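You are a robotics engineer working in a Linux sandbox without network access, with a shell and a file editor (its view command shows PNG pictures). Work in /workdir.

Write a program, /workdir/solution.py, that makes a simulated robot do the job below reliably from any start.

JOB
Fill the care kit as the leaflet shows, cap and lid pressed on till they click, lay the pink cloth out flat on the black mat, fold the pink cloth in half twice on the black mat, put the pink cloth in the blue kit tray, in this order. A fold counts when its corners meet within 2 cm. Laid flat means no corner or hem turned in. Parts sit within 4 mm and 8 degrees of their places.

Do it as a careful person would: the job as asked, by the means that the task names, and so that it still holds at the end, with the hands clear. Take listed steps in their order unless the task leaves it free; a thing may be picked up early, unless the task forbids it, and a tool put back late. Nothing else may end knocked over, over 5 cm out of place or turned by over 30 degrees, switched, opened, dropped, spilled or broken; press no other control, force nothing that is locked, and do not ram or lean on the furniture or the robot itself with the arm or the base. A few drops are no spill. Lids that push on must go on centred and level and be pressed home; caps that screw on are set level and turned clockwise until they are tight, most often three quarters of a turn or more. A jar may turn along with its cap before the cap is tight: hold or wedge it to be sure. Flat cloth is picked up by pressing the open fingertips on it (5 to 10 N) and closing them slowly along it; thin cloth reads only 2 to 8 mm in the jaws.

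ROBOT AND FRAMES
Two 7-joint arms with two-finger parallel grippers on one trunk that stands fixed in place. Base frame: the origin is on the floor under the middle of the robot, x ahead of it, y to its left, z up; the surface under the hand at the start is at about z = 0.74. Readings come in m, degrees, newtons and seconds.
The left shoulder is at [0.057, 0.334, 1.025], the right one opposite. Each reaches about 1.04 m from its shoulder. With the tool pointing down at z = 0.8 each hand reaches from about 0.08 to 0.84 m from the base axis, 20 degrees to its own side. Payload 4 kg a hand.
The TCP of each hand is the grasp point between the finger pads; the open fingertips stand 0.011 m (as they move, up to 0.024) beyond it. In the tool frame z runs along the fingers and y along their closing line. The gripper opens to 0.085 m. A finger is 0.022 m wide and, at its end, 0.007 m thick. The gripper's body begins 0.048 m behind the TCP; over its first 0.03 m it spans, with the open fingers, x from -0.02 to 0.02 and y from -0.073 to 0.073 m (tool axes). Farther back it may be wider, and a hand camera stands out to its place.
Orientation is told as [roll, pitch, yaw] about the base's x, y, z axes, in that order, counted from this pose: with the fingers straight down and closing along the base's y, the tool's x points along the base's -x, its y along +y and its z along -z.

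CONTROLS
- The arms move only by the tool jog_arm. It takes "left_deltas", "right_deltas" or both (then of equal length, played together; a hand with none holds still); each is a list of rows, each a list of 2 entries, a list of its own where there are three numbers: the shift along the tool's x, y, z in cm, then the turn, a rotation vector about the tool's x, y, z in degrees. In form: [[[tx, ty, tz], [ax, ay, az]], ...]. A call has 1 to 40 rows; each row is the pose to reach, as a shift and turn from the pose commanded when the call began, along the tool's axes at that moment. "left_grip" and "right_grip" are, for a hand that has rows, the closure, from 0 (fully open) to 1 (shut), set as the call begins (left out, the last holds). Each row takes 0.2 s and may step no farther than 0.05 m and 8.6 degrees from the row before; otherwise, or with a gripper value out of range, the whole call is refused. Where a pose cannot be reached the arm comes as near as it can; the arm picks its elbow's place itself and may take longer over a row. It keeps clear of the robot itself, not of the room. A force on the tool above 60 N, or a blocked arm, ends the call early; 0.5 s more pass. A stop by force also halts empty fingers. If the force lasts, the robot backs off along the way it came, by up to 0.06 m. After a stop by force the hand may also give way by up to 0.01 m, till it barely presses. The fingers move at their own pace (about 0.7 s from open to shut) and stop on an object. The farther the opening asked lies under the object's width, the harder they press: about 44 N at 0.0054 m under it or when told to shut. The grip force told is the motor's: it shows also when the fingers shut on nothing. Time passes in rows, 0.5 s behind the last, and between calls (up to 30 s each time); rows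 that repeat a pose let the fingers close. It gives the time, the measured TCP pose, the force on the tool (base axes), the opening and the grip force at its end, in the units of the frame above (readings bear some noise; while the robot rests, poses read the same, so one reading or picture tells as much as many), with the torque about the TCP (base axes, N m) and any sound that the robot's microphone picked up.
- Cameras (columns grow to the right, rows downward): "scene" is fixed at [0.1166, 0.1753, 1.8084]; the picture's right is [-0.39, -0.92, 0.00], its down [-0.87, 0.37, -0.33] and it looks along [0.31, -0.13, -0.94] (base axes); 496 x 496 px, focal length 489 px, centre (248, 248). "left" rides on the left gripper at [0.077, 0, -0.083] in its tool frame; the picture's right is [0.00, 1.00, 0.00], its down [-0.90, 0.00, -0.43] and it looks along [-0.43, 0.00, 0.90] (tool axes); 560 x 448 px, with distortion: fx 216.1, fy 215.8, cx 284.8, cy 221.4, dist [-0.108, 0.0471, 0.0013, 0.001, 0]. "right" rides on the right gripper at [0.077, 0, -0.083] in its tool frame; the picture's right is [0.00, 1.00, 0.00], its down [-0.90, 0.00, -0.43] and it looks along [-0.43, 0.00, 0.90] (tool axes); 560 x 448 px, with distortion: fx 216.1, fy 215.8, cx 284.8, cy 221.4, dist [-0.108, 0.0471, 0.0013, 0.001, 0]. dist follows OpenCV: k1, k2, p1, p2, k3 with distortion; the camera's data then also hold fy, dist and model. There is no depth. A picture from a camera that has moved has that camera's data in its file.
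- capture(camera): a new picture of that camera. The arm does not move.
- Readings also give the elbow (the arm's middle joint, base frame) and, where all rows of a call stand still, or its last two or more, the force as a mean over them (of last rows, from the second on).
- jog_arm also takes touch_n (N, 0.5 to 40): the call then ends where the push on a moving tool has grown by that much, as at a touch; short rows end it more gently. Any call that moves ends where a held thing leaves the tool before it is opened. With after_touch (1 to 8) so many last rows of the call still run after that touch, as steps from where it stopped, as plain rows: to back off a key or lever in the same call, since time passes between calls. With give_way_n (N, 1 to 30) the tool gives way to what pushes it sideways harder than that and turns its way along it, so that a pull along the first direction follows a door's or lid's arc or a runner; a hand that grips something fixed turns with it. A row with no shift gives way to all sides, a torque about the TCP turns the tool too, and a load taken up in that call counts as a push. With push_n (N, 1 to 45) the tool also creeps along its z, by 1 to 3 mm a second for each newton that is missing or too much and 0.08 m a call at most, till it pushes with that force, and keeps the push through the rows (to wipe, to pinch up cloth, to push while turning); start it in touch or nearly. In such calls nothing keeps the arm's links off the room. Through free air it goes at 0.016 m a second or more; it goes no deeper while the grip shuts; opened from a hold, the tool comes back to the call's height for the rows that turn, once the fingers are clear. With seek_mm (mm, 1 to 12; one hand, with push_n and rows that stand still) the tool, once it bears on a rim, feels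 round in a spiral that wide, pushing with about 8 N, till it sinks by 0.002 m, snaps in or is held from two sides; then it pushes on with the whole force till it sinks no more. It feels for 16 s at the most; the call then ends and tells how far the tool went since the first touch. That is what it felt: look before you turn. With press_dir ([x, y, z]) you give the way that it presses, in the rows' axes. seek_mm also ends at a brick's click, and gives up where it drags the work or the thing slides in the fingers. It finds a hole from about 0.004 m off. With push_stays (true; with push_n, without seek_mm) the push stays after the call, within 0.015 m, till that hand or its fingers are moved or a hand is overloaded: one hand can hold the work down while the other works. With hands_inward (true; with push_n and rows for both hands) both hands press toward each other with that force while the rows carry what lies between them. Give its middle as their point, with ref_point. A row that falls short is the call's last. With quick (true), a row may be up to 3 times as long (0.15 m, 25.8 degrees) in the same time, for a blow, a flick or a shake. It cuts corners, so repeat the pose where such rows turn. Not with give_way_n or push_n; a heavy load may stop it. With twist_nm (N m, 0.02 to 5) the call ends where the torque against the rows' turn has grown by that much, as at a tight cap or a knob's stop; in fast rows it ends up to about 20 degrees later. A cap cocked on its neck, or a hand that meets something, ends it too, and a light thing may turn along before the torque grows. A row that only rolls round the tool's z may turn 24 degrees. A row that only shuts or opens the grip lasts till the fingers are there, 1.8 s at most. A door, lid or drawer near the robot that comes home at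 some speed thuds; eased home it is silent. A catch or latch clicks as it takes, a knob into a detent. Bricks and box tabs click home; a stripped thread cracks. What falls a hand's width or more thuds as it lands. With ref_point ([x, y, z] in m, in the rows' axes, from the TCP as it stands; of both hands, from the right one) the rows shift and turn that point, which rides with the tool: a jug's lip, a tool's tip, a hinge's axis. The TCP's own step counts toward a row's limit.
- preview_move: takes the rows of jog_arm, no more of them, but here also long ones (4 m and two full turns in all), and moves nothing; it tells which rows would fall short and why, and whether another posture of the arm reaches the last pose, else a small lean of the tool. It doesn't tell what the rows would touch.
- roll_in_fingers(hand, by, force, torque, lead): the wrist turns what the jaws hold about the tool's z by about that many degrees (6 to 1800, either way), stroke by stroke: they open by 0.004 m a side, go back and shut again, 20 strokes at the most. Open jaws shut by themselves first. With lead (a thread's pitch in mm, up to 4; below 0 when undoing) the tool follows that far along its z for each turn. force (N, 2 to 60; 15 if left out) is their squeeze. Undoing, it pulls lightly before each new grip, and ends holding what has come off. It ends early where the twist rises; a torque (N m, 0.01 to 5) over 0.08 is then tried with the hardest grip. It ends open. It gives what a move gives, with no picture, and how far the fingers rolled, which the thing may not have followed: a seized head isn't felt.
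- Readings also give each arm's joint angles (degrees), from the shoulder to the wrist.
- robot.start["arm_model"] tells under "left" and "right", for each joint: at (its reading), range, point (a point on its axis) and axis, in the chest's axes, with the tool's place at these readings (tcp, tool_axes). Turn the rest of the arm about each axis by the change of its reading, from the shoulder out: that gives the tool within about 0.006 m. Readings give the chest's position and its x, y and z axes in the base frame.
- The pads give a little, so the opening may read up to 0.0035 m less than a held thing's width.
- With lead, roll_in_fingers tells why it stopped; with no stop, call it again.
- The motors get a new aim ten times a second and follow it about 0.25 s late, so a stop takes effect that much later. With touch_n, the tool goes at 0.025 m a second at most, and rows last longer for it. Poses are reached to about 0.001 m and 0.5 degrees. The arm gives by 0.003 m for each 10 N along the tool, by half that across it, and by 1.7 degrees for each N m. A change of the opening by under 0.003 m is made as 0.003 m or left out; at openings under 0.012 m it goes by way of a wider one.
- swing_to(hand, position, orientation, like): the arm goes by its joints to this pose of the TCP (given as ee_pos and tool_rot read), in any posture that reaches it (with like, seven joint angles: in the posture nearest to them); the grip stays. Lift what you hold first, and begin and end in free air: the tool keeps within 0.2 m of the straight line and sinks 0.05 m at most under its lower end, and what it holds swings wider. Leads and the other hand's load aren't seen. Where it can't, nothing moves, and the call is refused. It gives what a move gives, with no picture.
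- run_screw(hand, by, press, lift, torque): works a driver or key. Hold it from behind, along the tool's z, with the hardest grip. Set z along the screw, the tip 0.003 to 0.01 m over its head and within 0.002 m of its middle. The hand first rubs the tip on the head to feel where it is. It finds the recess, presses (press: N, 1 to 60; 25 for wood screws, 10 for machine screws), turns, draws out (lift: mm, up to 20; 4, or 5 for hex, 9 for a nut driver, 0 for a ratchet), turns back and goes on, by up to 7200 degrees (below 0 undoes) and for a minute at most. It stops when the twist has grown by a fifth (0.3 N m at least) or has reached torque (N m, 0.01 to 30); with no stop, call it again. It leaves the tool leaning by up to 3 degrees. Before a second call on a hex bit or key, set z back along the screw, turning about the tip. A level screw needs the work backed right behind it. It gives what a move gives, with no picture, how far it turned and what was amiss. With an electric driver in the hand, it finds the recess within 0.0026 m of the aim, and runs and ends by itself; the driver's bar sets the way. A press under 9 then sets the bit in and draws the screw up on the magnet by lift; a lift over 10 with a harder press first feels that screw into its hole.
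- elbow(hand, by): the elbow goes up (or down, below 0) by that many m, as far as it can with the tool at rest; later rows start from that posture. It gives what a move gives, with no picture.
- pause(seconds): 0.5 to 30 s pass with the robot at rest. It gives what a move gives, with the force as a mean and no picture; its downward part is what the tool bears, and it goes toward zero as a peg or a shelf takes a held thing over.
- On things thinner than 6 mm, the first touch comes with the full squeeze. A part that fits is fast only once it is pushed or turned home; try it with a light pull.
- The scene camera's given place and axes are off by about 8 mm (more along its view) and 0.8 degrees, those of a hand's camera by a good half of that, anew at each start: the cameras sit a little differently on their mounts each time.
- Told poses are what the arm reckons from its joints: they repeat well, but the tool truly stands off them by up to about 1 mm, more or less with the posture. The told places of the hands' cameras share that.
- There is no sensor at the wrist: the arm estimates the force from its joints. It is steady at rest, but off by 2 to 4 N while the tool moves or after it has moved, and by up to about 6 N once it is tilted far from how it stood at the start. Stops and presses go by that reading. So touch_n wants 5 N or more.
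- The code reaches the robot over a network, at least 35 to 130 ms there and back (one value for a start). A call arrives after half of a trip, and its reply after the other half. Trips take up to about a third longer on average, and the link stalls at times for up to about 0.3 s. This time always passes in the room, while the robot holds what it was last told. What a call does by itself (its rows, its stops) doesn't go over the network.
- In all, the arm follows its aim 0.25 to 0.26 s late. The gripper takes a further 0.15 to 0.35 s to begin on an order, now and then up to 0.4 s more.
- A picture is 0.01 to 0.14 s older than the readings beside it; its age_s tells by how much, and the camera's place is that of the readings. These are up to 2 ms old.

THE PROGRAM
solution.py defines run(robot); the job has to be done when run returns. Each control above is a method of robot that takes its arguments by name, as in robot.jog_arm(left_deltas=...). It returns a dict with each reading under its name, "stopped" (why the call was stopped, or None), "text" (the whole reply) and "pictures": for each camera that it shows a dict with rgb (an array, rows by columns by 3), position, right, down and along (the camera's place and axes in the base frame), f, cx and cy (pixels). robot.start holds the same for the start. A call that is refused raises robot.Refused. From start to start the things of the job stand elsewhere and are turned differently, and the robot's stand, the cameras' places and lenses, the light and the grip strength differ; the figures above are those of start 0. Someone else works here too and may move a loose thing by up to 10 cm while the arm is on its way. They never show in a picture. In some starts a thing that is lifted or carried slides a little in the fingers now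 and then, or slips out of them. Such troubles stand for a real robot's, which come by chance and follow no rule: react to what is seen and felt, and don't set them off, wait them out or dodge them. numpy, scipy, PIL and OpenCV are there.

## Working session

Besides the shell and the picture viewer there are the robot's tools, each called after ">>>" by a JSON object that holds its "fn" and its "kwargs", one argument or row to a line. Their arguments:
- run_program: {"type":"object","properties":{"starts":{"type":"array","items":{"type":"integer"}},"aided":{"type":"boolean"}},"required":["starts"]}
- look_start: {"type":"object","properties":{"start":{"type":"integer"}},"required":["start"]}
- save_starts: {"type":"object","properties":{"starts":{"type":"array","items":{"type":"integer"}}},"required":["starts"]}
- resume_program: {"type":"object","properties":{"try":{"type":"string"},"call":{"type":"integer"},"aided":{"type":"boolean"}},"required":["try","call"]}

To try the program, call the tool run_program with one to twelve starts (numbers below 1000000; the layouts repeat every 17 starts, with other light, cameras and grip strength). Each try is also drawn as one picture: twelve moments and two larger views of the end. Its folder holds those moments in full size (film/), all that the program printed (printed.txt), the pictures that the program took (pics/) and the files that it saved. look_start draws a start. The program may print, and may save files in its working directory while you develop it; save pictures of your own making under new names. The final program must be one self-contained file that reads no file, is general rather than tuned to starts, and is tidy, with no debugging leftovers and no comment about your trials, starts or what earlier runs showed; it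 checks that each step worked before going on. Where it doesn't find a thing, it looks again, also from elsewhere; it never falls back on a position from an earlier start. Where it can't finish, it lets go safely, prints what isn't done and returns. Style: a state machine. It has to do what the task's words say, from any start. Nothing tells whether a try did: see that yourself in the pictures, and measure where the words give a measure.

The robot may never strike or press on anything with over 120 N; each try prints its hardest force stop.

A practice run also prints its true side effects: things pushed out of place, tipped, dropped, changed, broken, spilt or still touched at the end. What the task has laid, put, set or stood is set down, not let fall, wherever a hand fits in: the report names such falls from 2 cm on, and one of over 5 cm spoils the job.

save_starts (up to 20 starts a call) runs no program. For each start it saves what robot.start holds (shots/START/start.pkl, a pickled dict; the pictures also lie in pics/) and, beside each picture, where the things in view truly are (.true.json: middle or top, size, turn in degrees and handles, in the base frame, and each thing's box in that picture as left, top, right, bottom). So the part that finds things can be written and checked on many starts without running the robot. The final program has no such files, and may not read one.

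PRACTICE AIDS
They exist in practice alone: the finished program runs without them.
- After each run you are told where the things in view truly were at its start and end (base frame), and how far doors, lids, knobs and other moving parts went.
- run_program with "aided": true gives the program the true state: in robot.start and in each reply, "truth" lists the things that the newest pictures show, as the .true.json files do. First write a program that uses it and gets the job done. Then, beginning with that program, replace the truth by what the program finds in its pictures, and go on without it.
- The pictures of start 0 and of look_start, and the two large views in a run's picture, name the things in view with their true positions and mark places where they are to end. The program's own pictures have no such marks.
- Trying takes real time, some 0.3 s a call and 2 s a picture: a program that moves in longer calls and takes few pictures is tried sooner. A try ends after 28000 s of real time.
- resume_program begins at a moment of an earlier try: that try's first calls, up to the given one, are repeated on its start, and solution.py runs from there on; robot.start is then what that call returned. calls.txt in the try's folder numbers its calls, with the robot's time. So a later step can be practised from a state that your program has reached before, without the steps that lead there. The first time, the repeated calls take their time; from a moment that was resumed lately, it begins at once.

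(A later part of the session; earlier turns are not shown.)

```bash
cd /workdir && cat dev/e41.py dev/nokit.py dev/mk.sh dev/st.sh; cat src/50_job.py
```

```text
CAP = 330
_trace(ClothMoves, 'shake_out', lambda s, o, h, away: SPY.story.append('FLIP' if away > 0 else 'UNF'))
_holding0 = ClothMoves.holding
def _holding(self, *hands, least=0.001):
    if least > 0.002:
        if not self.tries.get(UNFOLD): return False
        least = 0.0021
    return _holding0(self, *hands, least=least)
ClothMoves.holding = _holding
_inspect0 = ClothJob.inspect
def _inspect(self):
    global CAP
    folds = self.folds
    if folds: CAP = 680 if self.tries.get('fold the cloth again', 0) > 1 else 560
    if folds == 0 and self.tries.get(UNFOLD): CAP = 520
    state = _inspect0(self)
    if folds == 2 and not self.folds or state == self.unfold and self.hands.reading['time_s'] > 430: _note('REJECTED'); return None
    return state
ClothJob.inspect = _inspect
_unfold0 = ClothJob.unfold
def unfold(self):
    global UPPER_HEM
    if int(self.hands.reading['time_s'] * 10) % 3 == 0: UPPER_HEM = HEM; SPY.story.append('hem')
    return _unfold0(self)
ClothJob.unfold = unfold
_lg1 = ClothMoves.let_go
def _let_go1(self, *hs, **k):
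    if self.folds == 2 and len(hs) == 2 and int(self.hands.reading['time_s'] * 10) % 2:
        k['wipe'] = [UP * 0.004, UP * 0.004 + self.mat.way(-90) * 0.025]; SPY.story.append('wipe'); self.misses = 1
    _lg1(self, *hs, **k)
ClothMoves.let_go = _let_go1


def _run(robot):
    hands = Hands(robot); kit = SPY.job = KitJob(hands)
    kit.begin(); kit.calibrate()
    for n in KIT_ORDER: kit.seated[n] = kit.tray.local(kit.seat_of(n))
    try: ClothJob(hands, kit).run()
    except GiveUp as reason: print('Not done:', reason)
#!/bin/bash
# mk.sh [extra dev files]: build solution.py with the development wrapper
cd /workdir; cat src/*.py dev/spy.py "$@" > solution.py; python3 -m py_compile solution.py
#!/bin/bash
cd /workdir; date +%T; for d in $(ls -d runs/$1* | sort -V); do echo $(basename $d) $(grep -h -E 'STORY|Not done|Interrupted' $d/log.txt | cut -c1-${2:-260}); done


# ---------------------------------------------------------------------------- the state machines

REST = {'left': Pose(np.array([0.5, 0.35, 1.05]), 0, 20), 'right': Pose(np.array([0.4, -0.4, 1.05]), 20, 20)}
OVER_PARTS = TABLE + 0.11  # nothing of the kit stands this high


def lookout(hand, point, height, heading=0.0, pitch=0.0):
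    """The pose that has the hand's camera straight above point."""
    return reaching(hand, Pose(point, heading, pitch).holding(CAMERA_ON_TOOL, at(point, TABLE + height)), CAMERA_ON_TOOL)


class Machine:
    """Each state is a method that does one step and returns the next state, or None at the end."""

    def __init__(self, hands):
        self.hands = hands
        self.tries = {}

    def run(self):
        state = self.begin
        while state:
            try:
                state = state()
            except (Interrupted, self.hands.robot.Refused) as reason:
                print('Interrupted:', reason)
                self.count('recover', 12)
                state = self.recover

    def count(self, what, most):
        """Counts a try at something and gives up when there have been too many."""
        self.tries[what] = self.tries.get(what, 0) + 1
        if self.tries[what] > most:
            raise GiveUp(f'it took too many tries to {what}')
        return self.tries[what]

    def look_from(self, hand, pose, opening=None):
        now = self.hands.pose[hand]
        self.hands.move(**{hand: [now.at_least(min(pose.point[2], OVER_PARTS + 0.03)), pose]}, opening=opening)
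        return self.hands.look(hand)


KIT_ORDER = ('tin', 'blower', 'mist', 'lid', 'cap', 'brush', 'swab', 'dropper')  # the leaflet's steps
CLOSURES = {'lid': ('tin', 0.024), 'cap': ('mist', 0.066)}  # what it closes, and how high it sits on that
FINGER_ROOM = 0.016


class Held(NamedTuple):
    name: str
    pose: Pose  # the hand's, where it took the part
    hanging: float  # how far the part's foot hangs under the grasp point


class KitJob(Machine):
    """Fills the kit with the right hand."""

    def __init__(self, hands):
        super().__init__(hands)
        self.tray = None
        self.views = []  # the last survey of the loose parts
        self.loose = {}  # name: foot, of the parts on the table
        self.seated = {}  # name: foot in the tray's frame
        self.clicked = set()
        self.held = None
        self.goal = None  # the hand's pose when the held part is home

    def undone(self):
        return [f'put the {name} in its place' for name in self.missing()]

    def missing(self):
        return [name for name in KIT_ORDER if name not in self.seated]

    # ---- finding the kit

    def begin(self):
        for hand in ('left', 'right'):
            self.hands.swing(hand, REST[hand])
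        self.hands.set_opening(FULL_OPENING, 'left', 'right')
        return self.calibrate

    def empty_pockets(self):
        return [name for name in POCKETS if name not in self.seated]

    def find_tray(self):
        """Looks over the table from one spot after another till the tray shows."""
        for spot in (self.tray.origin if self.tray else (0.52, -0.2), (0.42, -0.05), (0.62, -0.3), (0.45, -0.4)):
            view = self.look_from('right', lookout('right', spot, 0.45, pitch=12))
            rough = spot_tray(view)
            if rough:
                self.tray, _, share = align(tray_outline(self.empty_pockets()), rough, [view])
                if share > 0.35:
                    return view
        raise GiveUp('the tray is nowhere to be seen')

    def calibrate(self):
        """Finds how the right camera sits on its hand, from views of the pockets from several sides."""
        self.count('calibrate', 3)
        views = [self.find_tray()]
        block = self.tray.world([-0.1, 0, 0])
        ahead = azimuth('right', block)
        for heading, height in ((0, 0.23), (90, 0.23), (0, 0.32), (-90, 0.23)):
            spot = block + 0.02 * towards(ahead + heading)
            views.append(self.look_from('right', lookout('right', spot, height, ahead + heading)))
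        self.tray, mount, share = align(tray_outline(POCKETS), self.tray, views, self.hands.mounts['right'])
        if share < 0.75:
            return self.calibrate
        self.hands.mounts['right'] = mount
        return self.survey

    def survey(self):
        """Finds the parts that are still on the table."""
        spots = ((-0.12, -0.1), (0.03, -0.12), (0.16, -0.14), (0.18, -0.33), (0.03, -0.33), (-0.12, -0.33))
        self.views = [self.look_from('right', lookout('right', self.tray.origin + [x, y, 0], 0.36, pitch=16))
                      for x, y in spots]
        feet = self.tray.origin + [0.08, -0.15, 0] + grid(0.36, 0.004)
        feet = feet[(np.abs(self.tray.local(feet)[:, :2]) > TRAY_HALF + 0.005).any(1)]
        self.loose = {}
        for name, part in PARTS.items():
            if name not in self.seated:
                foot, likeness = part.spot(self.views, feet)
                if likeness > 0.35:
                    self.loose[name] = foot
                    feet = feet[norm(feet - foot) > part.radius + 0.006]
        return self.pick

    # ---- filling the kit

    def seat_of(self, name):
        """Where the part's foot belongs."""
        if name in CLOSURES:
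            under, height = CLOSURES[name]
            return self.tray.world(self.seated[under]) + UP * height
        return at(self.tray.world(POCKETS[name]), TRAY_FLOOR)

    def standing(self, *but):
        feet = {**self.loose, **{name: self.tray.world(foot) for name, foot in self.seated.items()}}
        return [(PARTS[name], foot) for name, foot in feet.items() if name not in but]

    def setting_pose(self, name, pitch):
        under = CLOSURES.get(name, (name,))[0]
        return best_pose(PARTS[name], self.seat_of(name), pitch, 0.008, self.tray, self.standing(name, under))

    def picking_pose(self, name):
        """The hold that leaves most room, both where the part stands and where it goes."""
        best = (math.inf, None)
        for pitch in sorted(range(-36, 37, 4), key=abs):
            if abs(pitch) / 6 < best[0]:
                cost, pose = best_pose(PARTS[name], self.loose[name], pitch, FINGER_ROOM, self.tray,
                                       self.standing(name), self.views)
                if pose:
                    cost += abs(pitch) / 6 + self.setting_pose(name, pitch)[0]
                    best = min(best, (cost, pose), key=lambda option: option[0])
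        if best[1] is None:
            raise GiveUp(f'the {name} is out of reach')
        return best[1]

    def look_down_on(self, point, pose, hanging=0.025):
        """A view from straight above point, with the hand turned much as in pose and its load over all parts."""
        above = replace(pose, pitch=np.clip(pose.pitch, -8, 16)).holding(CAMERA_ON_TOOL, point)
        above = above.at_least(OVER_PARTS + hanging)
        if not reachable('right', above):
            heading = azimuth('right', point) if pose.pitch >= 0 else pose.heading
            above = lookout('right', point, 0.25 + hanging, heading)
        self.hands.move(right=[self.hands.pose['right'].at_least(OVER_PARTS + hanging), above])
        return self.hands.look('right')

    def measure(self, name, foot, pose, views=()):
        """The exact foot of the part if it stands at about the given one, else None."""
        part = PARTS[name]
        view = self.look_down_on(foot, pose)
        foot = at(centre_of_rings(view, foot + UP * part.rim_height, part.rim_radius), foot[2])
        return foot if part.likeness([view, *views], np.array([foot + UP * part.height / 2]))[0] > 0.3 else None

    def grips(self, name):
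        return -0.009 < self.hands.opening('right') - PARTS[name].width < 0.003

    def pick(self):
        if not self.missing():
            return None
        name = self.missing()[0]
        self.count(f'put the {name} in its place', 6)
        if name not in self.loose:  # it may have got there all the same
            self.find_tray()
            return self.check
        part, pose = PARTS[name], self.picking_pose(name)
        foot = self.measure(name, self.loose[name], pose)
        if foot is None:
            return self.survey
        pose = holding_pose(part, foot, pose.heading, pose.pitch)
        self.hands.move(right=pose.at_least(OVER_PARTS + 0.025), opening=part.width + FINGER_ROOM)
        if self.hands.feel('right', pose, 8):
            raise Interrupted('the fingers met something')
        self.hands.set_opening(part.width - 0.011, 'right')
        if not self.grips(name):
            raise Interrupted('the fingers are empty')
        self.held = Held(name, pose, pose.point[2] - foot[2])
        del self.loose[name]
        return self.carry

    def carry(self):
        name, taken, hanging = self.held
        self.count(f'carry the {name}', 6)
        pose = self.setting_pose(name, taken.pitch)[1]
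        if pose is None:
            return self.recover
        view = self.look_down_on(self.seat_of(name), pose, hanging)
        tray, _, share = align(tray_outline(self.empty_pockets()), self.tray, [view])
        if share < 0.35:
            self.find_tray()
            return self.carry
        self.tray = tray
        seat = self.seat_of(name)
        if name in CLOSURES:
            under = PARTS[CLOSURES[name][0]]
            rim = centre_of_rings(view, at(seat, TRAY_FLOOR + under.rim_height), under.rim_radius)
            entry = TRAY_FLOOR + under.height
        else:
            rim = centre_of_rings(view, at(seat, BLOCK_TOP), POCKETS[name][2])
            entry = BLOCK_TOP
        self.goal = holding_pose(PARTS[name], at(rim, seat[2]), pose.heading, taken.pitch)
        self.hands.move(right=[self.goal.at_least(OVER_PARTS + hanging), self.goal.shifted(UP * (entry - seat[2] + 0.02))])
        if not self.grips(name):
            raise Interrupted(f'the {name} has slipped out')
        self.hands.feel('right', self.goal.shifted(-UP * 0.004))
        return self.press_on if name in CLOSURES else self.insert

    def short_of_goal(self):
        return self.hands.measured('right').point[2] - self.goal.point[2]

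    def insert(self):
        if self.short_of_goal() > 0.003:
            self.hands.press('right', 12, 3, seek_mm=4)
        return self.let_go if self.short_of_goal() < 0.012 else self.recover

    def press_on(self):
        for force, search in ((20, {}), (30, {}), (25, {'seek_mm': 3})):
            if not self.hands.heard_click():
                self.hands.press('right', force, 6, **search)
        if not self.hands.heard_click():
            return self.recover
        self.clicked.add(self.held.name)
        return self.let_go

    def let_go(self):
        self.hands.set_opening(PARTS[self.held.name].width + 0.008, 'right')
        self.held = None
        self.hands.move(right=self.hands.pose['right'].at_least(OVER_PARTS + 0.035))
        return self.check

    def check(self):
        """Does the part sit in its place? A cap or lid that lies there without having clicked is taken again."""
        name = self.missing()[0]
        seat = self.seat_of(name)
        foot = self.measure(name, seat, self.hands.pose['right'], [self.hands.look('right')])
        if foot is None or norm(foot - seat) > 0.003:
            return self.survey
        if name in CLOSURES and name not in self.clicked:
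            self.loose[name] = foot + UP * 0.002
        else:
            self.seated[name] = self.tray.local(seat)
        return self.pick

    def recover(self):
        """Sets a part that is still held back where it stood, lets go and lifts the hand clear."""
        if self.held and self.grips(self.held.name):
            _, taken, hanging = self.held
            self.hands.move(right=[pose.at_least(OVER_PARTS + hanging) for pose in (self.hands.pose['right'], taken)])
            self.hands.feel('right', taken.shifted(-UP * 0.004))
        self.held = None
        self.hands.set_opening(min(FULL_OPENING, self.hands.opening('right') + 0.015), 'right')
        self.hands.move(right=self.hands.pose['right'].at_least(OVER_PARTS + 0.035))
        return self.survey
```

```bash
cd /workdir && cat dev/spy.py; cat src/40_cloth.py; cat dev/e37.py; cat /tmp/t4.py | head -60
```

```text
# ---- development wrapper
import builtins, time as _time, pickle as _pickle
CAP = 1e9
_log = open('log.txt', 'a', buffering=1)
def print(*a): builtins.print(*a, file=_log)
_NAMES = dict(tin='silver polish tin', blower='red dust blower', mist='blue mist bottle', lid='purple tin lid', cap='orange pump cap', brush='yellow port brush', swab='green swab tube', dropper='brown dropper bottle', tray='blue kit tray', cloth='pink cloth', mat='black mat')
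def _r(v, k=1000, n=1): return (np.asarray(v, float) * k).round(n).tolist()
def _i(v): return np.rint(np.asarray(v, float) * 1000).astype(int).tolist()
class Spy:
    def __init__(s, r):
        s.r = r; s.start = r.start; s.Refused = r.Refused; s.n = 0; s.truth = {}; s.t0 = _time.time(); s.take(r.start); s.last = r.start; s.job = None; s.story = []; s.state = ''; s.dbg = None
    def take(s, out):
        s.truth.update({t['name']: t for t in out.get('truth', [])})
    def T(s, n): return s.truth.get(_NAMES[n])
    def C(s): return np.array(s.T('cloth')['own_corners']) if s.T('cloth') else None
    def __getattr__(s, name):
        def call(**kw):
            out = getattr(s.r, name)(**kw); s.n += 1; s.take(out)
            if name != 'capture': s.last = out
            notes = ' '.join(l for l in out['text'].split('\n') if not l.startswith(('left_', 'right_', 'time_s', 'chest', 'left joints', 'right joints', 'truth')))
            if name == 'capture':
                h = kw['camera']; print(f'  #{s.n} capture {h}')
                if h == 'scene': return out
                cv2.imwrite(f'shot_{s.n:03d}.png', out['pictures'][h]['rgb'][..., ::-1]) if isinstance(s.job, ClothJob) else 0; q = s.job.hands.measured(h); _pickle.dump((out['pictures'][h], (q.point, *q.angles), s.job.hands.opening(h), s.job.hands.mounts.get(h), out.get('truth')), open(f'cap_{s.n:03d}.pkl', 'wb'))
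            else:
                hs = [h for h in ('left', 'right') if h + '_deltas' in kw or kw.get('hand') == h]
                opts = {k: (round(float(v), 2) if isinstance(v, float) else v) for k, v in kw.items() if not k.endswith('deltas') and k not in ('press_dir', 'position', 'orientation', 'like')}
                print(f'  #{s.n} t={out["time_s"]}', opts, *[f"{h[0]} {_r(out[h+'_ee_pos'])} {out[h+'_tool_rot']} F={out[h+'_force']} w={out[h+'_gripper_width']*1000:.1f}/{out[h+'_gripper_force']}" for h in hs], notes[:260])
                if getattr(s.job, 'held', None) and s.T(s.job.held[0]): t = s.T(s.job.held[0]); print('      inhand', s.job.held[0], _r(np.array(t['centre']) - out['right_ee_pos'], n=0), t['tilt'])
                if isinstance(s.job, ClothJob) and s.job.mat and s.T('cloth'): print('      cloth', _i(s.C() - s.job.mat.origin), s.T('cloth').get('lies_open'))
            return out
        return call
def _trace(cls, name, show=None):
    f = getattr(cls, name)
    def g(self, *a, **k):
        if show is None:
            SPY.job = self; SPY.state = name; print(f'STATE {name} t={SPY.last.get("time_s")} wall={_time.time()-SPY.t0:.0f}')
            if SPY.last.get('time_s', 0) > CAP and name in ('inspect', 'survey', 'pick'): raise GiveUp('CAP')
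        out = f(self, *a, **k)
        if show: print('   ', name, show(self, out, *a))
        return out
    g.__name__ = name
    setattr(cls, name, g)
def _tracef(name, show):
    f = globals()[name]
    def g(*a, **k):
        out = f(*a, **k); print('   ', name, show(out, *a)); return out
    globals()[name] = g
def _err(n, p):
    t = SPY.T(n)
    return f'{n} {_r(p)}' + (f' err {_r((np.array(p) - t["centre"])[:2])} z {t["foot_top_z"]} tilt {t["tilt"]}' if t else '')
_PN = {id(p): n for n, p in PARTS.items()}
_HELP = {'find_mat', 'find_tray', 'empty_pockets', 'standing', 'short_of_goal', 'holds', 'let_go_', 'look_at_cloth', 'undone', 'missing'}
for _c in (KitJob, ClothJob):
    for _n in [n for n, f in vars(_c).items() if hasattr(f, '__code__') and n not in _HELP and f.__code__.co_argcount == 1 and not f.__code__.co_flags & 4]: _trace(_c, _n)
for _n in ('recover', 'survey'): _trace(KitJob, _n, lambda s, o, _n=_n: SPY.story.append(_n[:3]))
_trace(KitJob, 'check', lambda s, o: SPY.story.append(('' if o == s.pick else '!') + 'k'))
_trace(ClothMoves, 'leaves_cloth_at', lambda s, o, p: o and _note('DROPPED'))
_trace(KitJob, 'measure', lambda s, o, n, *a: None if o is None else _err(n, o))
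_trace(KitJob, 'picking_pose', lambda s, o, n: (n, o.angles.round()))
_trace(Part, 'spot', lambda s, o, *a: (_err(_PN[id(s)], o[0]), round(float(o[1]), 2)))
_tracef('align', lambda o, *a: (_r(o[0].origin[:2]), round(o[0].turn, 2), None if o[1] is None else _r(o[1]), round(float(o[2]), 2)))
_tracef('centre_of_rings', lambda o, v, g, *a: (_r(o), 'moved', _r((o - g)[:2])))

def _px(p): return tuple(int(round(x)) for x in ((SPY.dbg[1][1] + .27 - p[1]) * 1000, (SPY.dbg[1][0] + .27 - p[0]) * 1000))
def _save(): cv2.imwrite(SPY.dbg[2], SPY.dbg[0])
def _note(text):
    SPY.story.append(text); print('  NOTE', text)
    if SPY.dbg: SPY.dbg[3] += 1; cv2.putText(SPY.dbg[0], text, (4, 540 - 24 * SPY.dbg[3]), 0, .8, (0, 255, 255), 2, cv2.LINE_AA); _save()
def _drawn(o, view, middle, room, z=TABLE):
    shape, whole = o
    if shape is None or not whole: return None
    cells = at(middle, z) + grid(0.27, 0.001)[::-1]
    im = np.ascontiguousarray(square(np.stack([view.sample(view.rgb[..., k], cells) for k in (2, 1, 0)], -1)).astype(np.uint8))
    im[square((room.gap(cells) > 0) & (room.gap(cells) < .006))] = (0, 0, 200)
    SPY.dbg = [im, middle, f'dbg_{SPY.n:03d}.png', 0]
    for t in shape.tips:
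        c = (0, 255, 0) if t.flaw < 2 else (0, 160, 255)
        cv2.circle(im, _px(t.point), 5, c, 1, cv2.LINE_AA); cv2.putText(im, f'{t.flaw:.1f}', np.add(_px(t.point), (7, -5)).tolist(), 0, .6, c, 1, cv2.LINE_AA)
    C = SPY.C()
    if C is not None:
        for k, c in enumerate(C):
            cv2.drawMarker(im, _px(c), (255, 255, 0), cv2.MARKER_TILTED_CROSS, 7); cv2.putText(im, f'c{k}' + (f':{(c[2]-TABLE)*1000:.0f}' if c[2] > TABLE + .0075 else ''), np.add(_px(c), (5, 18)).tolist(), 0, .6, (255, 255, 0), 1, cv2.LINE_AA)
    _note(f'{shape.area / SIDE ** 2 * 100:.0f}'); print('    open', SPY.T('cloth') and SPY.T('cloth').get('lies_open'))
    folds = getattr(SPY.job, 'folds', 0)
    if C is not None and folds == 1:
        o = np.argsort(-C[:, 1]); L, R = (sorted(k, key=lambda i: -SPY.flat[i, 0]) for k in (o[:2], o[2:]))
        _note('T-B' + ''.join(str(_i((C[k[1]] - C[k[0]])[:2])).replace(' ', '') for k in (L, R)))
    elif C is not None and folds == 2: _note(f'all{_i(norm(C[:, None] - C).max())}'); _note(''.join(str(_i((C[k] - C[np.argmax(SPY.flat @ [1, -1, 0])])[:2])).replace(' ', '') for k in np.argsort(-SPY.flat @ [2, -1, 0])[1:]))
    elif C is not None: SPY.flat = C
    return round(shape.area, 4), [(_i(t.point[:2] - room.mat.origin[:2]), round(t.angle), round(float(t.flaw), 1)) for t in shape.tips]
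_tracef('cloth_shape', _drawn)
_tracef('hem_shift', lambda o, *a: o and _r(o))
def _slid(s, o, way, run_up):
    cv2.arrowedLine(SPY.dbg[0], _px(way[0].tip), _px(way[-1].tip), (0, 0, 255), 2, cv2.LINE_AA, tipLength=.1); _save(); SPY.story.append({'smooth': 'S', 'draw_out': 'D', 'centre': 'C', 'iron': 'I', 'square_up': 'Q', 'unroll': 'U', 'stretch': 'X'}.get(SPY.state, '?'))
    return [(_i(q.tip - s.mat.origin), q.angles.round().tolist()) for q in way]
_trace(ClothMoves, 'slide', _slid)
def _pinched(s, o, holds):
    out = []
    for h, hold in holds.items():
        p = hold.pose.point + hold.pose.axes[:, 2] * tip_length(hold.grip.opening); y = hold.pose.axes[:, 1] * hold.grip.opening / 2
        cv2.line(SPY.dbg[0], _px(p - y), _px(p + y), (255, 0, 0) if s.holding(h) else (0, 0, 255), 2, cv2.LINE_AA); cv2.putText(SPY.dbg[0], h[0], np.add(_px(p), (6, 0)).tolist(), 0, .6, (255, 0, 0), 1, cv2.LINE_AA)
        out.append((h, hold.pose.angles.round().tolist(), round(hold.turn), s.hands.opening(h)))
    _save(); SPY.story.append('P' + '/'.join(f'{s.hands.opening(h) * 1000:.1f}' for h in holds))
    return out
_trace(ClothMoves, 'gather', _pinched)
_trace(Shape, 'lies_in', lambda s, o, v: o or _note('MOVED'))
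_trace(Shape, 'is_flat', lambda s, o, sl: (o, _i(s.lack), s.whole.turn))
_trace(Shape, 'is_rectangle', lambda s, o, w, l, sl: (o, _i(sorted(cv2.minAreaRect(s.outline[:, :2].astype(np.float32))[1])), round(s.area / w / l, 2)))
_trace(ClothMoves, 'trail', lambda s, o, *a: '')
_lg = ClothMoves.let_go
def _let_go(self, *hs, **k):
    SPY.story.append('J' + '/'.join(f'{self.hands.opening(h) * 1000:.1f}' for h in hs)); _lg(self, *hs, **k)
ClothMoves.let_go = _let_go
for _n, _t in (('draw_taut', 'R'), ('pinch_fold', 'F')): _trace(ClothMoves, _n, lambda s, o, *a, _t=_t: SPY.story.append(f'{_t}{s.hands.opening("right") * 1000:.1f}'))
_trace(Shape, 'corners', lambda s, o: ('sides', _i(norm(o - np.roll(o, -1, 0))), 'diag', _i(norm(o[:2] - o[2:]))))
_hs0 = hem_shift
def hem_shift(*a):
    o = _hs0(*a); SPY.story.append('h-' if o is None else f'h{o * 1000:.0f}'); return o
_run = run
def run(robot):
    global SPY
    SPY = Spy(robot)
    try: _run(SPY)
    finally: print('STORY', ' '.join(SPY.story))
    pass


# ---------------------------------------------------------------------------- the cloth

SIDE = 0.298
GLARE = 200  # from this much red on, the cloth's colour may be washed out
MAT_HALF = np.array([0.195, 0.22])
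MAT_OUTLINE = Outline(*rectangle(-MAT_HALF, MAT_HALF, 0.0), np.array([-0.5, 1.0, 0.0]))


def spot_mat(view):
    """A rough place of the black mat, or None."""
    black = spot_rectangle(view, 'dark', TABLE, 0.06)
    if black is None or abs(max(black[1]) - 2 * MAT_HALF[1]) > 0.04:
        return None
    middle, sides, turn = black
    return Place(at(middle, TABLE), wrap(2 * (turn + 90 * (sides[0] > sides[1]))) / 2)


def is_pink(rgb):
    red, green, blue = np.moveaxis(rgb, -1, 0)
    excess = 0.65 * red + 0.35 * blue - green
    return (excess > np.maximum(12, 0.12 * red)) & (blue > 0.85 * green) & (red > 0.97 * blue) & (green > 0.35 * red)


def pink_or_glaring(rgb):
    return is_pink(rgb) | (rgb[..., 0] > GLARE)


class Room:
    """What the hands must keep clear of at the mat: the filled kit, and all that hides the table behind the mat."""

    STEP = 0.005

    def __init__(self, mat, views, kit):
        self.mat, self.kit = mat, kit
        cells = mat.origin + grid(0.6, self.STEP)
        on_mat = self.margin(cells) > -0.005
        free = (cells[:, 0] < mat.origin[0] + 0.13) | (np.abs(kit.tray.local(cells)[:, :2]) < TRAY_HALF + 0.015).all(1)
        for view in views:
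            free |= view.shows(cells) & ((view.colour_at(cells, 'table') > 0.4) | is_pink(view.rgb[view.pixels(cells)])
                                         | on_mat & (view.colour_at(cells, 'dark') > 0.5))
        self.first, self.gaps = cells[0], distance_transform_edt(~opened(square(~free), 5)) * self.STEP

    def margin(self, points):
        """How far inside the mat's edges the points lie."""
        return (MAT_HALF - np.abs(self.mat.local(points)[..., :2])).min(-1)

    def on_table(self, points, margin):
        """Do the points lie this far inside the table's edges and the tray's side?"""
        x, y, _ = np.moveaxis(self.mat.local(points), -1, 0)
        return np.minimum.reduce([x + 0.225, 0.27 - y, y + 0.225]) > margin

    def in_tray(self, points, margin):
        """Do the points lie this far inside the tray's compartment?"""
        return (np.abs(self.kit.tray.local(points) - COMPARTMENT)[..., :2] < 0.097 - margin).all(-1)

    def gap(self, points):
        """How far the points lie from what stands behind the mat."""
        index = np.rint((points - self.first) / self.STEP).astype(int).clip(0, len(self.gaps) - 1)
        return self.gaps[index[..., 0], index[..., 1]]

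    def admits(self, pose, body):
        """Is there room for the hand, given by the points of its body, at pose?"""
        points = pose.point + body @ pose.axes.T
        return self.gap(points).min() > 0.012 and clearance(points, self.kit.tray, self.kit.standing()) > 0.008

    def touching(self, hand, point, heading, opening=0.0, level=False, most=54):
        """The pose with the fingertips on point that leans least, or None. If level, both touch."""
        body = np.vstack(hand_pieces(opening))
        for pitch, roll in LEANS:
            if math.hypot(pitch, roll) > most:
                return None
            if roll == 0 or not level and pitch % 9 == roll % 9 == 0:
                pose = fingertips_on(point, heading, pitch, roll, opening)
                if reachable(hand, pose) and reachable(hand, pose.shifted(UP * 0.04)) and self.admits(pose, body):
                    return pose


def fingertips_on(point, heading, pitch, roll, opening):
    """The pose in which the fingertips' middle is over point and their lowest edge as high as it."""
    pose = Pose(point, heading, pitch, roll)
    edge = np.abs(pose.axes[2, :2]) @ [0.011, opening / 2 + 0.007]
    return pose.holding([0, 0, tip_length(opening)], point + UP * edge)


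def line_through(points):
    """A line's middle and direction, and how far the points stray from it."""
    middle = points.mean(0)
    along = np.linalg.svd(points - middle, full_matrices=False)[2][0]
    along *= np.sign(along @ (points[-1] - points[0]))
    return middle, along, np.abs((points - middle) @ np.cross(UP, along)).max()


def crossing(point, along, other, other_along):
    return point + along * np.linalg.lstsq(np.array([along, -other_along]).T, other - point, rcond=None)[0][0]


def hem_shift(view, points, outward):
    """How far outward the cloth's edge lies from the points where it was, or None if it is not near them."""
    redness = np.maximum(view.rgb[..., 0] - np.minimum(view.rgb[..., 1], 160), 0)
    offsets, strength = view.edges(redness, points, np.tile(-outward, (len(points), 1)), 0.012)
    return -np.median(offsets[strength > 0.3]) if (strength > 0.3).mean() > 0.5 else None


@dataclass(frozen=True, eq=False)
class Tip:
    """A point where the cloth's outline turns. flaw is near 0 where it looks like a true, flat corner."""
    index: int
    point: np.ndarray
    ahead: np.ndarray  # the outline's direction from here, counterclockwise
    behind: np.ndarray  # and clockwise
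    angle: float
    flaw: float

    @property
    def inward(self):
        return unit(self.ahead + self.behind)

    @property
    def inside(self):
        """Where a fingertip just fits on it."""
        return self.point + 0.016 * self.inward


class Shape:
    """The cloth as seen from above. Its outline has a point each mm, counterclockwise."""

    def __init__(self, outline):
        self.outline = outline
        moments = cv2.moments((outline[:, :2] * 1000).astype(np.float32))
        self.area = moments['m00'] / 1e6
        self.middle = at(np.array([moments['m10'], moments['m01']]) / moments['m00'] / 1000, outline[0, 2])
        behind, ahead = (np.roll(outline, shift, 0) - outline for shift in (14, -14))
        angles = np.degrees(np.arctan2(np.cross(ahead, behind)[:, 2], (ahead * behind).sum(1))) % 360
        self.tips = [self.tip(k) for k in np.flatnonzero(angles < 140)
                     if angles[k] == angles.take(k + np.arange(-12, 13), mode='wrap').min()]

    def stretch(self, index, first, last):
        """The outline's points from first to last mm beyond index."""
        return self.outline.take(index + np.arange(first, last, np.sign(last)), 0, mode='wrap')

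    def tip(self, index):
        (middle, ahead, stray), (other, behind, other_stray) = (
            line_through(self.stretch(index, 5 * way, 30 * way)) for way in (1, -1))
        angle = (bearing(behind) - bearing(ahead)) % 360
        apex = crossing(middle, ahead, other, behind)
        blunt = norm(self.stretch(index, -6, 7) - apex).min()
        bowed = max(line_through(self.stretch(index, 5 * way, 70 * way))[2] for way in (1, -1))
        flaw = (abs(angle - 90) / 10 + max(0, blunt - 0.0015) / 0.001 + max(0, stray - 0.0006, other_stray - 0.0006) / 0.0007
                + min(1.0, max(0, bowed - 0.002) / 0.003))
        return Tip(index, apex if blunt < 0.005 else self.outline[index], ahead, behind, angle, flaw)

    def edge(self, tip, way, distance):
        """The outline at this distance from the tip, counterclockwise (way 1) or clockwise (-1):
        its point, its direction away from the tip, and how far it strays from a straight line on the way."""
        mm = round(distance * 1000)
        point, along, _ = line_through(self.stretch(tip.index, (mm - 16) * way, (mm + 17) * way))
        return point, along, line_through(self.stretch(tip.index, 5 * way, (mm + 17) * way))[2]

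    def corners(self):
        """Where the lines of its four sides meet: near right, far right, far left, near left."""
        middle, _, turn = cv2.minAreaRect(self.outline[:, :2].astype(np.float32))
        offsets, sides = self.outline - at(middle, self.middle[2]), []
        for outward in (towards(wrap(4 * turn) / 4 + a) for a in (180, -90, 0, 90)):
            along = offsets @ np.cross(UP, outward)
            side = self.outline[(offsets @ outward > 0) & (np.abs(along) < 0.75 * along.max())]
            x, y, *point = cv2.fitLine(side[:, :2].astype(np.float32) * 1000, cv2.DIST_HUBER, 0, 0.01, 0.01).ravel()
            sides.append((at(point, self.middle[2] * 1000) / 1000, at((x, y), 0)))
        return np.array([crossing(*sides[k], *sides[(k + 1) % 4]) for k in range(4)])

    @cached_property
    def whole(self):
        """The place of the whole square whose sides follow most of the outline."""
        def flush(values):
            low, high = values.min() + SIDE / 2, values.max() - SIDE / 2
            middles = (low, high) if low - high > 0.012 else [(low + high) / 2]
            return max((np.exp(-((np.abs(values - middle) - SIDE / 2) / 0.005) ** 2).sum(), middle) for middle in middles)

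        def fit(turn):
            (one, x), (other, y) = (flush(values) for values in (self.outline @ spin(turn)).T[:2])
            return one + other, Place(spin(turn) @ [x, y, self.middle[2]], turn)

        return max(map(fit, np.arange(-45, 45, 0.5)), key=lambda option: option[0])[1]

    def shortfalls(self):
        """Points round the whole square, and the way from the outline to each."""
        rim = self.whole.world([point for point in grid(SIDE / 2, SIDE / 4) if np.abs(point).max() > 0.4 * SIDE])
        return rim, rim - self.outline[norm(rim[:, None] - self.outline).argmin(1)]

    @cached_property
    def worst(self):
        """The point of the whole square that the outline falls shortest of, and the way to it."""
        return max(zip(*self.shortfalls()), key=lambda pair: norm(pair[1]))

    @property
    def lack(self):
        return norm(self.worst[1])

    def is_flat(self, slack):
        return self.area > 0.955 * SIDE ** 2 and self.lack < slack

    def lies_in(self, view):
        """Does the view show the cloth's edges where they were?"""
        inward = np.cross(UP, unit(np.roll(self.outline, -5, 0) - np.roll(self.outline, 5, 0)))
        inside, outside = self.outline + 0.008 * inward, self.outline - 0.008 * inward
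        fits = pink_or_glaring(view.rgb[view.pixels(inside)]) & ~is_pink(view.rgb[view.pixels(outside)])
        shown = view.shows(inside) & view.shows(outside)
        return fits[shown].sum() > 0.7 * shown.sum()

    @cached_property
    def sides(self):
        """The width and length of the smallest rectangle round it."""
        return np.sort(cv2.minAreaRect(self.outline[:, :2].astype(np.float32))[1])

    def is_rectangle(self, width, length, slack):
        """Is this the shape of layers of that size whose edges lie on each other?"""
        return np.abs(self.sides - (width, length)).max() < slack and self.area > 0.84 * width * length

    def dragged(self, start, ends, points):
        """Where the points get to and how far the cloth turns, as it trails behind start going to each of the ends."""
        arm, axis, shifts = norm(start - self.middle), unit(start - self.middle), ends - start
        off = np.arctan2(np.cross(axis, shifts)[:, 2], shifts @ axis)
        turns = off - 2 * np.arctan(np.tan(off / 2) * np.exp(-norm(shifts) / (arm + self.area / 6 / arm)))
        spins = Rotation.from_rotvec(turns[:, None] * UP).as_matrix()
        return ends[:, None] + np.einsum('kij,pj->kpi', spins, points - start), np.degrees(turns)

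    def hem(self, outward, point):
        """The outline's outermost point on the line through point, as a finger's width meets it."""
        beside = np.abs((self.outline - point) @ np.cross(UP, outward))
        return point + outward * ((self.outline[beside < beside.min() + 0.01] - point) @ outward).max()

    def share_beyond(self, a, b):
        """The share of the area that lies to the right of the line from a to b."""
        right = np.cross(UP, unit(a - b))
        cut = self.outline - np.minimum((self.outline - a) @ right, 0)[:, None] * right
        return cv2.contourArea(cut[:, :2].astype(np.float32)) / self.area


def cloth_shape(view, middle, room, z=TABLE):
    """The shape of the cloth round middle, or None, and whether all of it is in view."""
    cells = at(middle, z) + grid(0.34, 0.001)
    image = square(np.stack([view.sample(view.rgb[..., k], cells) for k in range(3)], -1))
    red, shown = image[..., 0], square(view.shows(cells))
    glaring = (red > GLARE) & square((room.margin(cells) > 0) & (room.gap(cells) > 0.01) | room.in_tray(cells, 0.004))
    mask = largest(opened(shown & (is_pink(cv2.GaussianBlur(image, (0, 0), 1)) | glaring), 7)).astype(np.uint8)
    if mask.sum() < 3000:
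        return None, False
    # The edge lies where the red is halfway between the cloth's and the ground's.
    inside, near = (grow(mask, np.ones((7, 7))) > 0 for grow in (cv2.erode, cv2.dilate))
    high, low = (cv2.GaussianBlur(red * zone, (0, 0), 4) / (cv2.GaussianBlur(np.float32(zone), (0, 0), 4) + 1e-9)
                 for zone in (inside, ~near))
    mask = inside | near & np.where(high > low + 25, red > (high + low) / 2, mask > 0)
    contour = max(cv2.findContours(mask.astype(np.uint8), cv2.RETR_EXTERNAL, cv2.CHAIN_APPROX_NONE)[0], key=len)[:, 0]
    outline = gaussian_filter1d(square(cells)[contour[:, 1], contour[:, 0]], 1.0, axis=0, mode='wrap')
    outline = outline[::int(np.sign(cv2.contourArea(outline[:, :2].astype(np.float32), True)))]
    outline = np.vstack([outline, outline[:1]])
    run = np.r_[0, np.cumsum(norm(np.diff(outline, axis=0)))]
    outline = np.stack([np.interp(np.arange(0, run[-1], 0.001), run, column) for column in outline.T], -1)
    return Shape(outline), bool(np.pad(shown[1:-1, 1:-1], 1)[near].all())
CAP = 620
_inspect0 = ClothJob.inspect
def _inspect(self):
    global CAP
    folds = self.folds
    if folds: CAP = 900
    state = _inspect0(self)
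    if folds and not self.folds: _note('REJECTED'); return None
    return state
ClothJob.inspect = _inspect
exec(open('/workdir/dev/fake.py').read())
def hem_shift(*a): return 0.
KitJob.find_tray = lambda s: None
ClothMoves.leaves_cloth_at = lambda s,p: False
for mx,my in ((.482,.28),(.582,.08),(.482,.23),(.582,.28),(.432,.18),(.582,.18),(.482,.13),(.532,.28),(.432,.08)):
  job = job_at(mx, my, True)
  job.shape = rect(job.mat.world([-.02, -.04, 0]), SIDE / 2, SIDE-.03)
  h = job.hem_holds(UPPER_HEM); print(mx,my, h and [(k, v.pose.angles.round().tolist(), round(v.turn), (job.mat.local(v.pose.tip)*1000).round().tolist()) for k,v in h.items()])
  job.unfold()
job = job_at(.582, .28, False); job.shape = rect(job.mat.world([-.02, -.04, 0]), SIDE / 2, SIDE-.03); job.unfold()
job = job_at(.582, .28, True)
job.shape = rect(job.mat.origin, SIDE, SIDE); job.smooth(); job.draw_out(); job.turn_over(); job.fold_once()
job.shape = rect(job.mat.world([-.04, -.03, 0]), SIDE / 2, SIDE); job.fold_twice(); print(job.folds)
job.shape = rect(job.mat.world([.01, -.07, 0]), SIDE / 2, SIDE / 2); job.stow(); job.misses=1; job.hands.robot.quiet=False; job.stow(); print('ok')
```

```bash
cd /workdir && dev/st.sh 095 420; cat /tmp/u.py; cat /tmp/m3.py
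```

```text
14:47:15
095_start146 Not done: CAP STORY 25 D 80 S 96 S 96 S 97 Q 98 P2.0/2.0 J2.0/2.0 50 T-B[-2,0][-1,-5] h0 h-0 P6.9/3.2 R2.4 J37.7/38.4 43 T-B[1,2][0,-2] P2.4/2.4 J2.4/2.4 UNF 85 T-B[-268,10][-225,23] S 92 S 88 S 92 C 88 S 92 C 86 P2.0/3.6 J2.0/3.6 FLIP 73 S 73 S 73 S 73 S 72 C 74 P2.4/2.0 J2.4/2.0 FLIP
095_start147 Not done: CAP STORY 29 D 76 S 93 S 94 S 97 Q 98 P1.9/2.5 J1.9/2.8 49 T-B[-2,0][11,-3] h-0 h-1 P5.3/3.1 R2.8 J37.5/38.4 44 T-B[-1,8][7,-6] P2.5/1.9 J2.5/2.5 UNF 86 T-B[-226,1][-225,-2] S 84 S 81 S 86 S 84 C 86 P13.6/1.9 J12.7/2.5 FLIP 84 S 84 S 79 S 77 S 75 C 80 P1.9/2.5 J1.9/2.5 FLIP 86 S 80 S 82 I
095_start149 STORY 30 D 75 S S 95 S 94 S 95 I 98 C 98 P2.4/2.4 J2.4/2.4 50 T-B[-3,-1][-1,-7] h-2 h-5 h-3 h-0 P2.0/3.2 R4.4 J38.4/38.4 45 T-B[1,7][3,-14] P2.4/2.0 J2.4/2.0 UNF S 100 C 100 P2.0/2.0 J2.0/2.0 50 T-B[3,-2][-1,-4] h-1 h-4 h-0 P5.2/3.6 R2.4 J1.6/2.4 25 all21 [-11,9][-4,-11][-8,2] F1.6 J1.6 27 all23 [-8,6][-4,-14][-10,-17]
095_start150 Not done: the tray is nowhere to be seen STORY 34 D 71 S 97 S 98 P2.0/2.0 J2.0/2.0 49 T-B[-3,-6][13,-7] h1 h-0 P2.0/3.1 R4.3 J37.4/37.8 43 T-B[3,6][15,-13] P2.0/2.0 J2.0/2.0 UNF 88 T-B[-265,2][-269,11] S 97 S 98 C 99 P2.0/2.0 J2.0/2.0 49 T-B[2,-3][1,1] h0 h-2 h-0 P2.3/3.5 R4.3 wipe J2.0/4.7 25 all17 [10,0][-4,-9][7,-4] P10.1 F10.1 J3.1 24 all23 [12,2][-5,-9][1,-18]
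095_start151 Interrupted: the cloth slipped Not done: CAP STORY 32 D 77 S 82 S 98 C 96 Q 99 P2.5/2.5 J2.5/2.5 50 T-B[-1,2][-1,-2] h-2 h-0 P5.6/2.8 R3.1 J38.4/37.5 44 T-B[3,12][2,-7] P2.5/2.0 21 T-B[144,-2][-83,-52] D 28 D 27 D 31 D 54 D 52 D 53 D 53 P2.5/2.5 J2.5/2.5 FLIP 71 S 74 S 85 S 86 S 86 C 81 S 81 C 86 P2.0/2.0 J2.0/2.0 FLIP
095_start152 STORY 28 D 52 D 70 S 81 S 97 S 96 S 95 I 96 Q 99 P2.0/2.0 J2.0/2.0 50 T-B[1,5][-1,6] h-1 h-6 h0 P2.0/2.3 R4.3 J37.4/37.4 44 T-B[4,7][1,6] hem P7.0/3.9 J2.7/3.9 UNF 43 T-B[3,16][-31,4] hem P3.1/2.7 J3.1/2.7 UNF 41 T-B[-3,16][-25,7] REJECTED
095_start154 STORY 29 D 76 S 89 S 87 S 92 S 95 S 97 Q 98 P2.6/1.9 J2.6/1.9 50 T-B[-2,-2][1,-3] h-1 h1 P1.9/2.6 R1.6 J37.8/38.1 45 T-B[2,5][4,-7] P2.6/1.9 J2.6/1.9 UNF 84 T-B[-250,-37][-218,-17] S 92 S 94 S 98 S 99 P1.9/2.6 J1.9/2.6 50 T-B[0,-9][-2,-5] h-1 h-3 h-0 P6.1/3.2 R2.9 wipe J1.9/3.2 26 all18 [8,0][-5,-13][10,-7] P2.9 F2.9 J2.9 25 all24 [12,6][0,7][10,-15]
095_start155 Interrupted: the hand fell short STORY 32 D 74 S 89 S 92 S 95 S 96 S 97 Q 98 P2.1/2.4 J2.1/2.4 49 T-B[-1,-4][-1,-3] h-1 h-2 h-0 P7.2/3.9 R3.3 J38.1/37.5 42 T-B[3,5][2,-3] hem P3.9/3.6 J3.9/3.6 UNF 45 T-B[-26,2][-18,6] h-5 h3 P6.9/3.3 R2.7 J2.1/2.7 24 all41 [35,16][-2,-2][-3,5] F1.5 J1.5 24 all41 [37,10][-2,-3][-3,-1]
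095_start156 Not done: CAP STORY 31 D 41 D 71 S 97 S 98 P2.3/2.3 J2.3/2.3 50 T-B[-2,-6][8,2] P2.3/2.3 J3.1/2.3 UNF 87 T-B[-232,-4][-245,21] S 88 S 86 I 85 S 87 C 86 P9.6/3.9 J9.1/4.7 FLIP 80 S 79 S 80 S 79 S 80 C 79 P2.3/2.1 J2.3/2.1 FLIP 97 S 99 S 98 I 100 P2.3/2.1 J2.3/2.1 51 T-B[0,-2][6,13] h-1 h-7 h-3 h-0 P9.1/3.9 R5.2 wipe J2.9/5.7
095_start158 STORY 29 D 74 S 85 S 84 S 86 S 93 S C 95 S Q P2.0/2.0 J2.0/2.0 49 T-B[-3,-1][1,-2] h-1 h-2 h0 P2.0/3.2 R3.2 J37.6/38.0 44 T-B[3,7][2,-5] hem P4.0/4.0 J4.0/4.0 UNF 45 T-B[-34,1][-10,-3] h-4 h2 P2.0/2.0 R2.4 DROPPED J38.4/38.4 43 T-B[-44,-2][2,4] REJECTED
095_start161 STORY 26 D 61 S 89 S 88 S C 96 Q 99 P2.0/2.4 J2.0/2.4 50 T-B[-3,0][1,2] h0 h-3 h-1 P2.0/4.1 R2.8 J37.7/37.7 43 T-B[4,6][5,-2] P2.0/2.0 J2.0/2.0 UNF 91 T-B[-282,-21][-294,11] S 98 S 99 S 96 Q 99 S 99 C 97 Q 99 P2.4/2.4 J2.4/2.4 50 T-B[1,-1][-1,1] h-0 h-3 h-0 P2.0/2.8 R4.1 wipe J2.0/4.3 25 all10 [-4,2][-2,-8][-6,-6] P2.4 F2.4 J2.4 24 all26 [8,3][-2,-7][-3,-21]
095_start162 Not done: CAP STORY 33 D 62 S 55 D 66 S 78 S 91 S 92 S C 96 S 98 Q 98 P2.0/2.0 J2.0/2.0 49 T-B[-18,6][1,4] h-2 h-1 h-0 P2.0/3.7 R2.7 J38.4/37.7 43 T-B[2,8][3,3] hem P11.2/4.1 J11.2/4.1 UNF 53 T-B[-160,150][-24,19] D 49 D 54 D 49 D 54 D 54 D 81 S S 79 S 79 S 80 C
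import re,sys,glob,numpy as np,ast
for s in sys.argv[1].split(','):
    L=open(f'runs/095_start{s}/log.txt').read().split('\n')
    ends=[i for i,l in enumerate(L) if l.strip().startswith('shake_out')]
    for e in ends[:int(sys.argv[2])]:
        seg=L[e-int(sys.argv[3]):e]; print('==',s)
        for i,l in enumerate(seg):
            if l.startswith('  #') and i+1<len(seg) and 'cloth' in seg[i+1]:
                P=re.findall(r' ([lr]) (\[[^\]]*\]) (\[[^\]]*\]) F=(\[[^\]]*\]) w=([\d.]+)',l)
                print(l.split()[0],' '.join(f"{h}{np.rint(ast.literal_eval(p)).astype(int).tolist()}Fz{ast.literal_eval(F)[2]:.0f}w{w}" for h,p,r,F,w in P).replace(', ',','), seg[i+1].strip()[6:].replace(', ',','))
    print([l for l in L if 'align' in l][-1][:60])
import sys,glob,re,cv2,numpy as np
no=sys.argv[1]; L=[]
for s in sys.argv[2].split(','):
    fs=sorted(glob.glob(f'/workdir/runs/{no}_start{s}/dbg_*.png'),key=lambda f:int(re.findall(r'\d+',f)[-1]))
    row=[cv2.resize(cv2.imread(f),(300,300),interpolation=cv2.INTER_AREA) for f in fs][:int(sys.argv[3]) if len(sys.argv)>3 else 12]
    while len(row)%6: row.append(np.zeros((300,300,3),np.uint8))
    cv2.putText(row[0],'s'+s,(4,14),0,.5,(0,255,255),1,cv2.LINE_AA)
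    L+= [np.hstack(row[i:i+6]) for i in range(0,len(row),6)]
cv2.imwrite('/workdir/v/m.png',np.vstack(L))
```

```bash
cd /workdir && for r in 091 092 093 094; do for d in $(ls -d runs/$r* | sort -V); do echo $(basename $d) $(grep -h STORY $d/log.txt | grep -o -E ' (P[0-9./]+ R[0-9.]+.*)$' | cut -c1-200); done; done; grep -n -A12 'STATE stow' runs/095_start150/log.txt | cut -c1-220 | head -60
```

```text
091_start68
091_start71
091_start72
091_start76 P2.3/4.2 R3.4 J1.9/3.0 24 all21 [3,2][3,-19][2,1] F1.5 J1.5 26 all24 [2,1][0,-20][-7,-21]
091_start77 P7.5/3.6 R4.8 J2.3/3.6 25 all24 [-24,4][-9,-6][-9,5] F4.4 J4.4 25 all14 [-14,-2][-9,-6][-1,-2]
091_start82
091_start84
091_start85 P8.4/3.2 R3.5 J2.3/4.3 25 all18 [2,1][9,-10][0,6] F3.5 J3.2 25 all11 [3,1][8,-5][0,2]
091_start88 P2.3/2.9 R2.3 J2.0/2.3 25 all25 [-4,3][-8,-22][-2,1] F3.6 J3.6 25 all10 [-2,-1][-2,-10][-1,-2]
091_start93
091_start94
091_start99 P1.8/3.5 R2.8 J1.8/2.8 24 all32 [-14,1][-24,-18][-2,5] F1.8 J0.0 22 all29 [-13,1][-23,-18][-4,2] F2.1 J1.0 25 all52 [-5,0][-13,-27][37,-21]
092_start102 P6.4/4.0 R5.2 J2.4/5.6 25 all13 [5,3][4,-10][4,2] P2.0 J2.0 25 all17 [4,2][1,-15][0,-10]
092_start103 P9.2/3.2 R2.0 DROPPED J38.4/37.7 42 T-B[0,-4][9,-15] REJECTED
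092_start104 P7.0/4.1 R3.3 J1.9/3.7 25 all6 [2,1][2,-5][2,-2] P0.0 J0.0 24 all6 [2,1][2,-5][1,-5] P1.5 J0.0 24 all6 [2,0][2,-5][1,-6] P0.0 J0.0 24 all5 [2,0][2,-5][1,-5] P1.1 J0.0 24 all5 [2,0][2,-5][1,-5] P0.7 J
092_start105 P2.0/3.1 R4.4 J2.0/4.8 25 all11 [-2,4][2,-6][-5,1] P1.7 J1.7 25 all14 [-4,2][1,-6][-12,-7]
092_start106
092_start107 P6.5/3.1 R4.1 J1.7/4.8 25 all9 [-7,1][1,-4][-6,-1] P2.0 J2.0 25 all10 [-6,1][-1,-8][-7,-7]
092_start110 P9.2/3.6 R2.8 J1.6/2.8 25 all29 [3,2][4,-27][1,2] P2.0 J2.0 26 all25 [4,-1][1,-25][-10,-20]
092_start111 P4.7/2.7 R2.3 J1.6/2.7 26 all26 [-13,7][10,-5][-6,11] P1.6 J1.6 25 all34 [-8,-2][4,-11][-8,-10]
092_start113 P8.4/3.2 R2.3 J4.0/2.3 25 all18 [-4,-1][6,-16][-5,-4] P2.1 J2.1 26 all22 [-2,-2][3,-19][-10,-20]
092_start115 P1.9/3.5 R4.9 J1.9/5.1 25 all6 [4,3][2,-3][4,-1] P0.8 J0.8 24 all5 [4,2][2,-3][3,-2] P1.1 J1.1 26 all36 [7,2][2,-1][1,-25]
092_start116
092_start118 P8.8/2.4 R3.6 DROPPED J39.2/38.4 43 T-B[3,2][25,-28] REJECTED
093_start110
094_start119
094_start121 P2.0/3.6 R4.8 J2.0/2.8 23 all3 [2,1][1,0][1,-2] F0.0 J0.0 23 all3 [2,1][0,0][0,-1] F1.3 24 all8 [2,2][1,0][1,-6]
094_start122 P2.0/3.5 R2.7 J2.0/2.7 24 all8 [2,1][3,-7][1,-1] F4.0 J2.0 24 all9 [0,1][3,-7][-1,-5]
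094_start123
094_start127 P7.0/4.1 R4.8 15 all28 [-2,16][7,26][1,17] REJECTED
094_start128 P1.9/4.3 R3.6 J1.9/3.2 25 all34 [-9,-1][19,-21][-1,2] F2.9 J2.9 24 all10 [-7,-2][3,-3][-3,0]
094_start130 P2.0/3.6 R2.7 J2.0/2.4 25 all29 [12,11][13,-18][9,4] F1.5 J1.5 26 all29 [11,5][12,-20][0,-22]
094_start133
094_start139
094_start140
094_start144 P2.0/2.3 R2.0 DROPPED J38.3/37.6 43 T-B[1,-6][-7,22] X 46 T-B[1,-6][-3,-7] h-2 h-2 h-2 h-2 h-1 h-1 P4.0/2.3 R2.3 DROPPED J37.6/38.0 42 T-B[3,0][-1,16] X 46 T-B[3,31][-1,16] h-2 h-1 P2.3/2.3 R3.3 J2.6
094_start145
492:STATE stow t=433.1 wall=1582
493-  #207 t=435.6 {} l [499.4, 350.6, 1048.8] [0.1, 19.9, -179.8] F=[1.1, -2.0, -0.4] w=85.0/0.2 
494-      cloth [[-70, 6, 1], [-60, 6, 2], [-63, 2, 3], [-74, -3, 1]] 0.26
495-    corners ('sides', [134, 149, 159, 159], 'diag', [217, 207])
496-  #208 t=438.0 {} r [516.4, -159.4, 1092.5] [0.2, 12.0, -179.8] F=[-0.4, -1.0, -2.5] w=29.6/0.1 
497-      cloth [[-70, 6, 1], [-60, 6, 2], [-63, 2, 3], [-74, -3, 1]] 0.26
498-  #209 capture right
499-    align ([575.8, -159.2], 0.03, [], 0.98)
500-  #210 t=441.1 {'right_grip': 0.46} r [576.3, 49.1, 832.4] [0.1, 0.2, 179.7] F=[0.1, -0.4, -1.0] w=45.6/0.0 
501-      cloth [[-70, 6, 1], [-60, 6, 2], [-63, 2, 3], [-74, -3, 1]] 0.26
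502-  #211 capture right
503-    lies_in True
504-  #212 t=442.4 {} r [576.2, 48.2, 779.7] [-2.6, 0.0, 179.7] F=[-0.7, -0.4, -0.7] w=45.6/0.1 
--
545:STATE stow t=471.6 wall=1768
546-  #229 t=475.6 {} l [499.0, 351.3, 1050.0] [0.3, 19.9, -179.9] F=[0.8, -2.0, 0.7] w=85.0/0.0 
547-      cloth [[2, -276, 5], [14, -274, 7], [3, -294, 7], [-3, -285, 5]] 0.25
548-    corners ('sides', [131, 132, 157, 164], 'diag', [209, 201])
549-  #230 t=478.0 {} r [518.3, -158.9, 1092.8] [-0.2, 11.8, 180.0] F=[-0.7, 0.2, -0.8] w=30.0/0.0 
550-      cloth [[2, -276, 5], [14, -274, 7], [3, -294, 7], [-3, -285, 5]] 0.25
551-  #231 capture right
552-  #232 t=480.2 {} r [362.1, -50.2, 1093.3] [0.1, 11.9, -180.0] F=[-1.5, 1.0, -0.9] w=30.0/0.1 
553-      cloth [[2, -276, 5], [14, -274, 7], [3, -294, 7], [-3, -285, 5]] 0.25
554-  #233 capture right
555-  #234 t=483.2 {} r [563.0, -300.0, 1092.9] [0.0, 11.7, -180.0] F=[-0.1, 0.1, -1.4] w=30.0/0.0 
556-      cloth [[2, -276, 5], [14, -274, 7], [3, -294, 7], [-3, -285, 5]] 0.25
557-  #235 capture right
```

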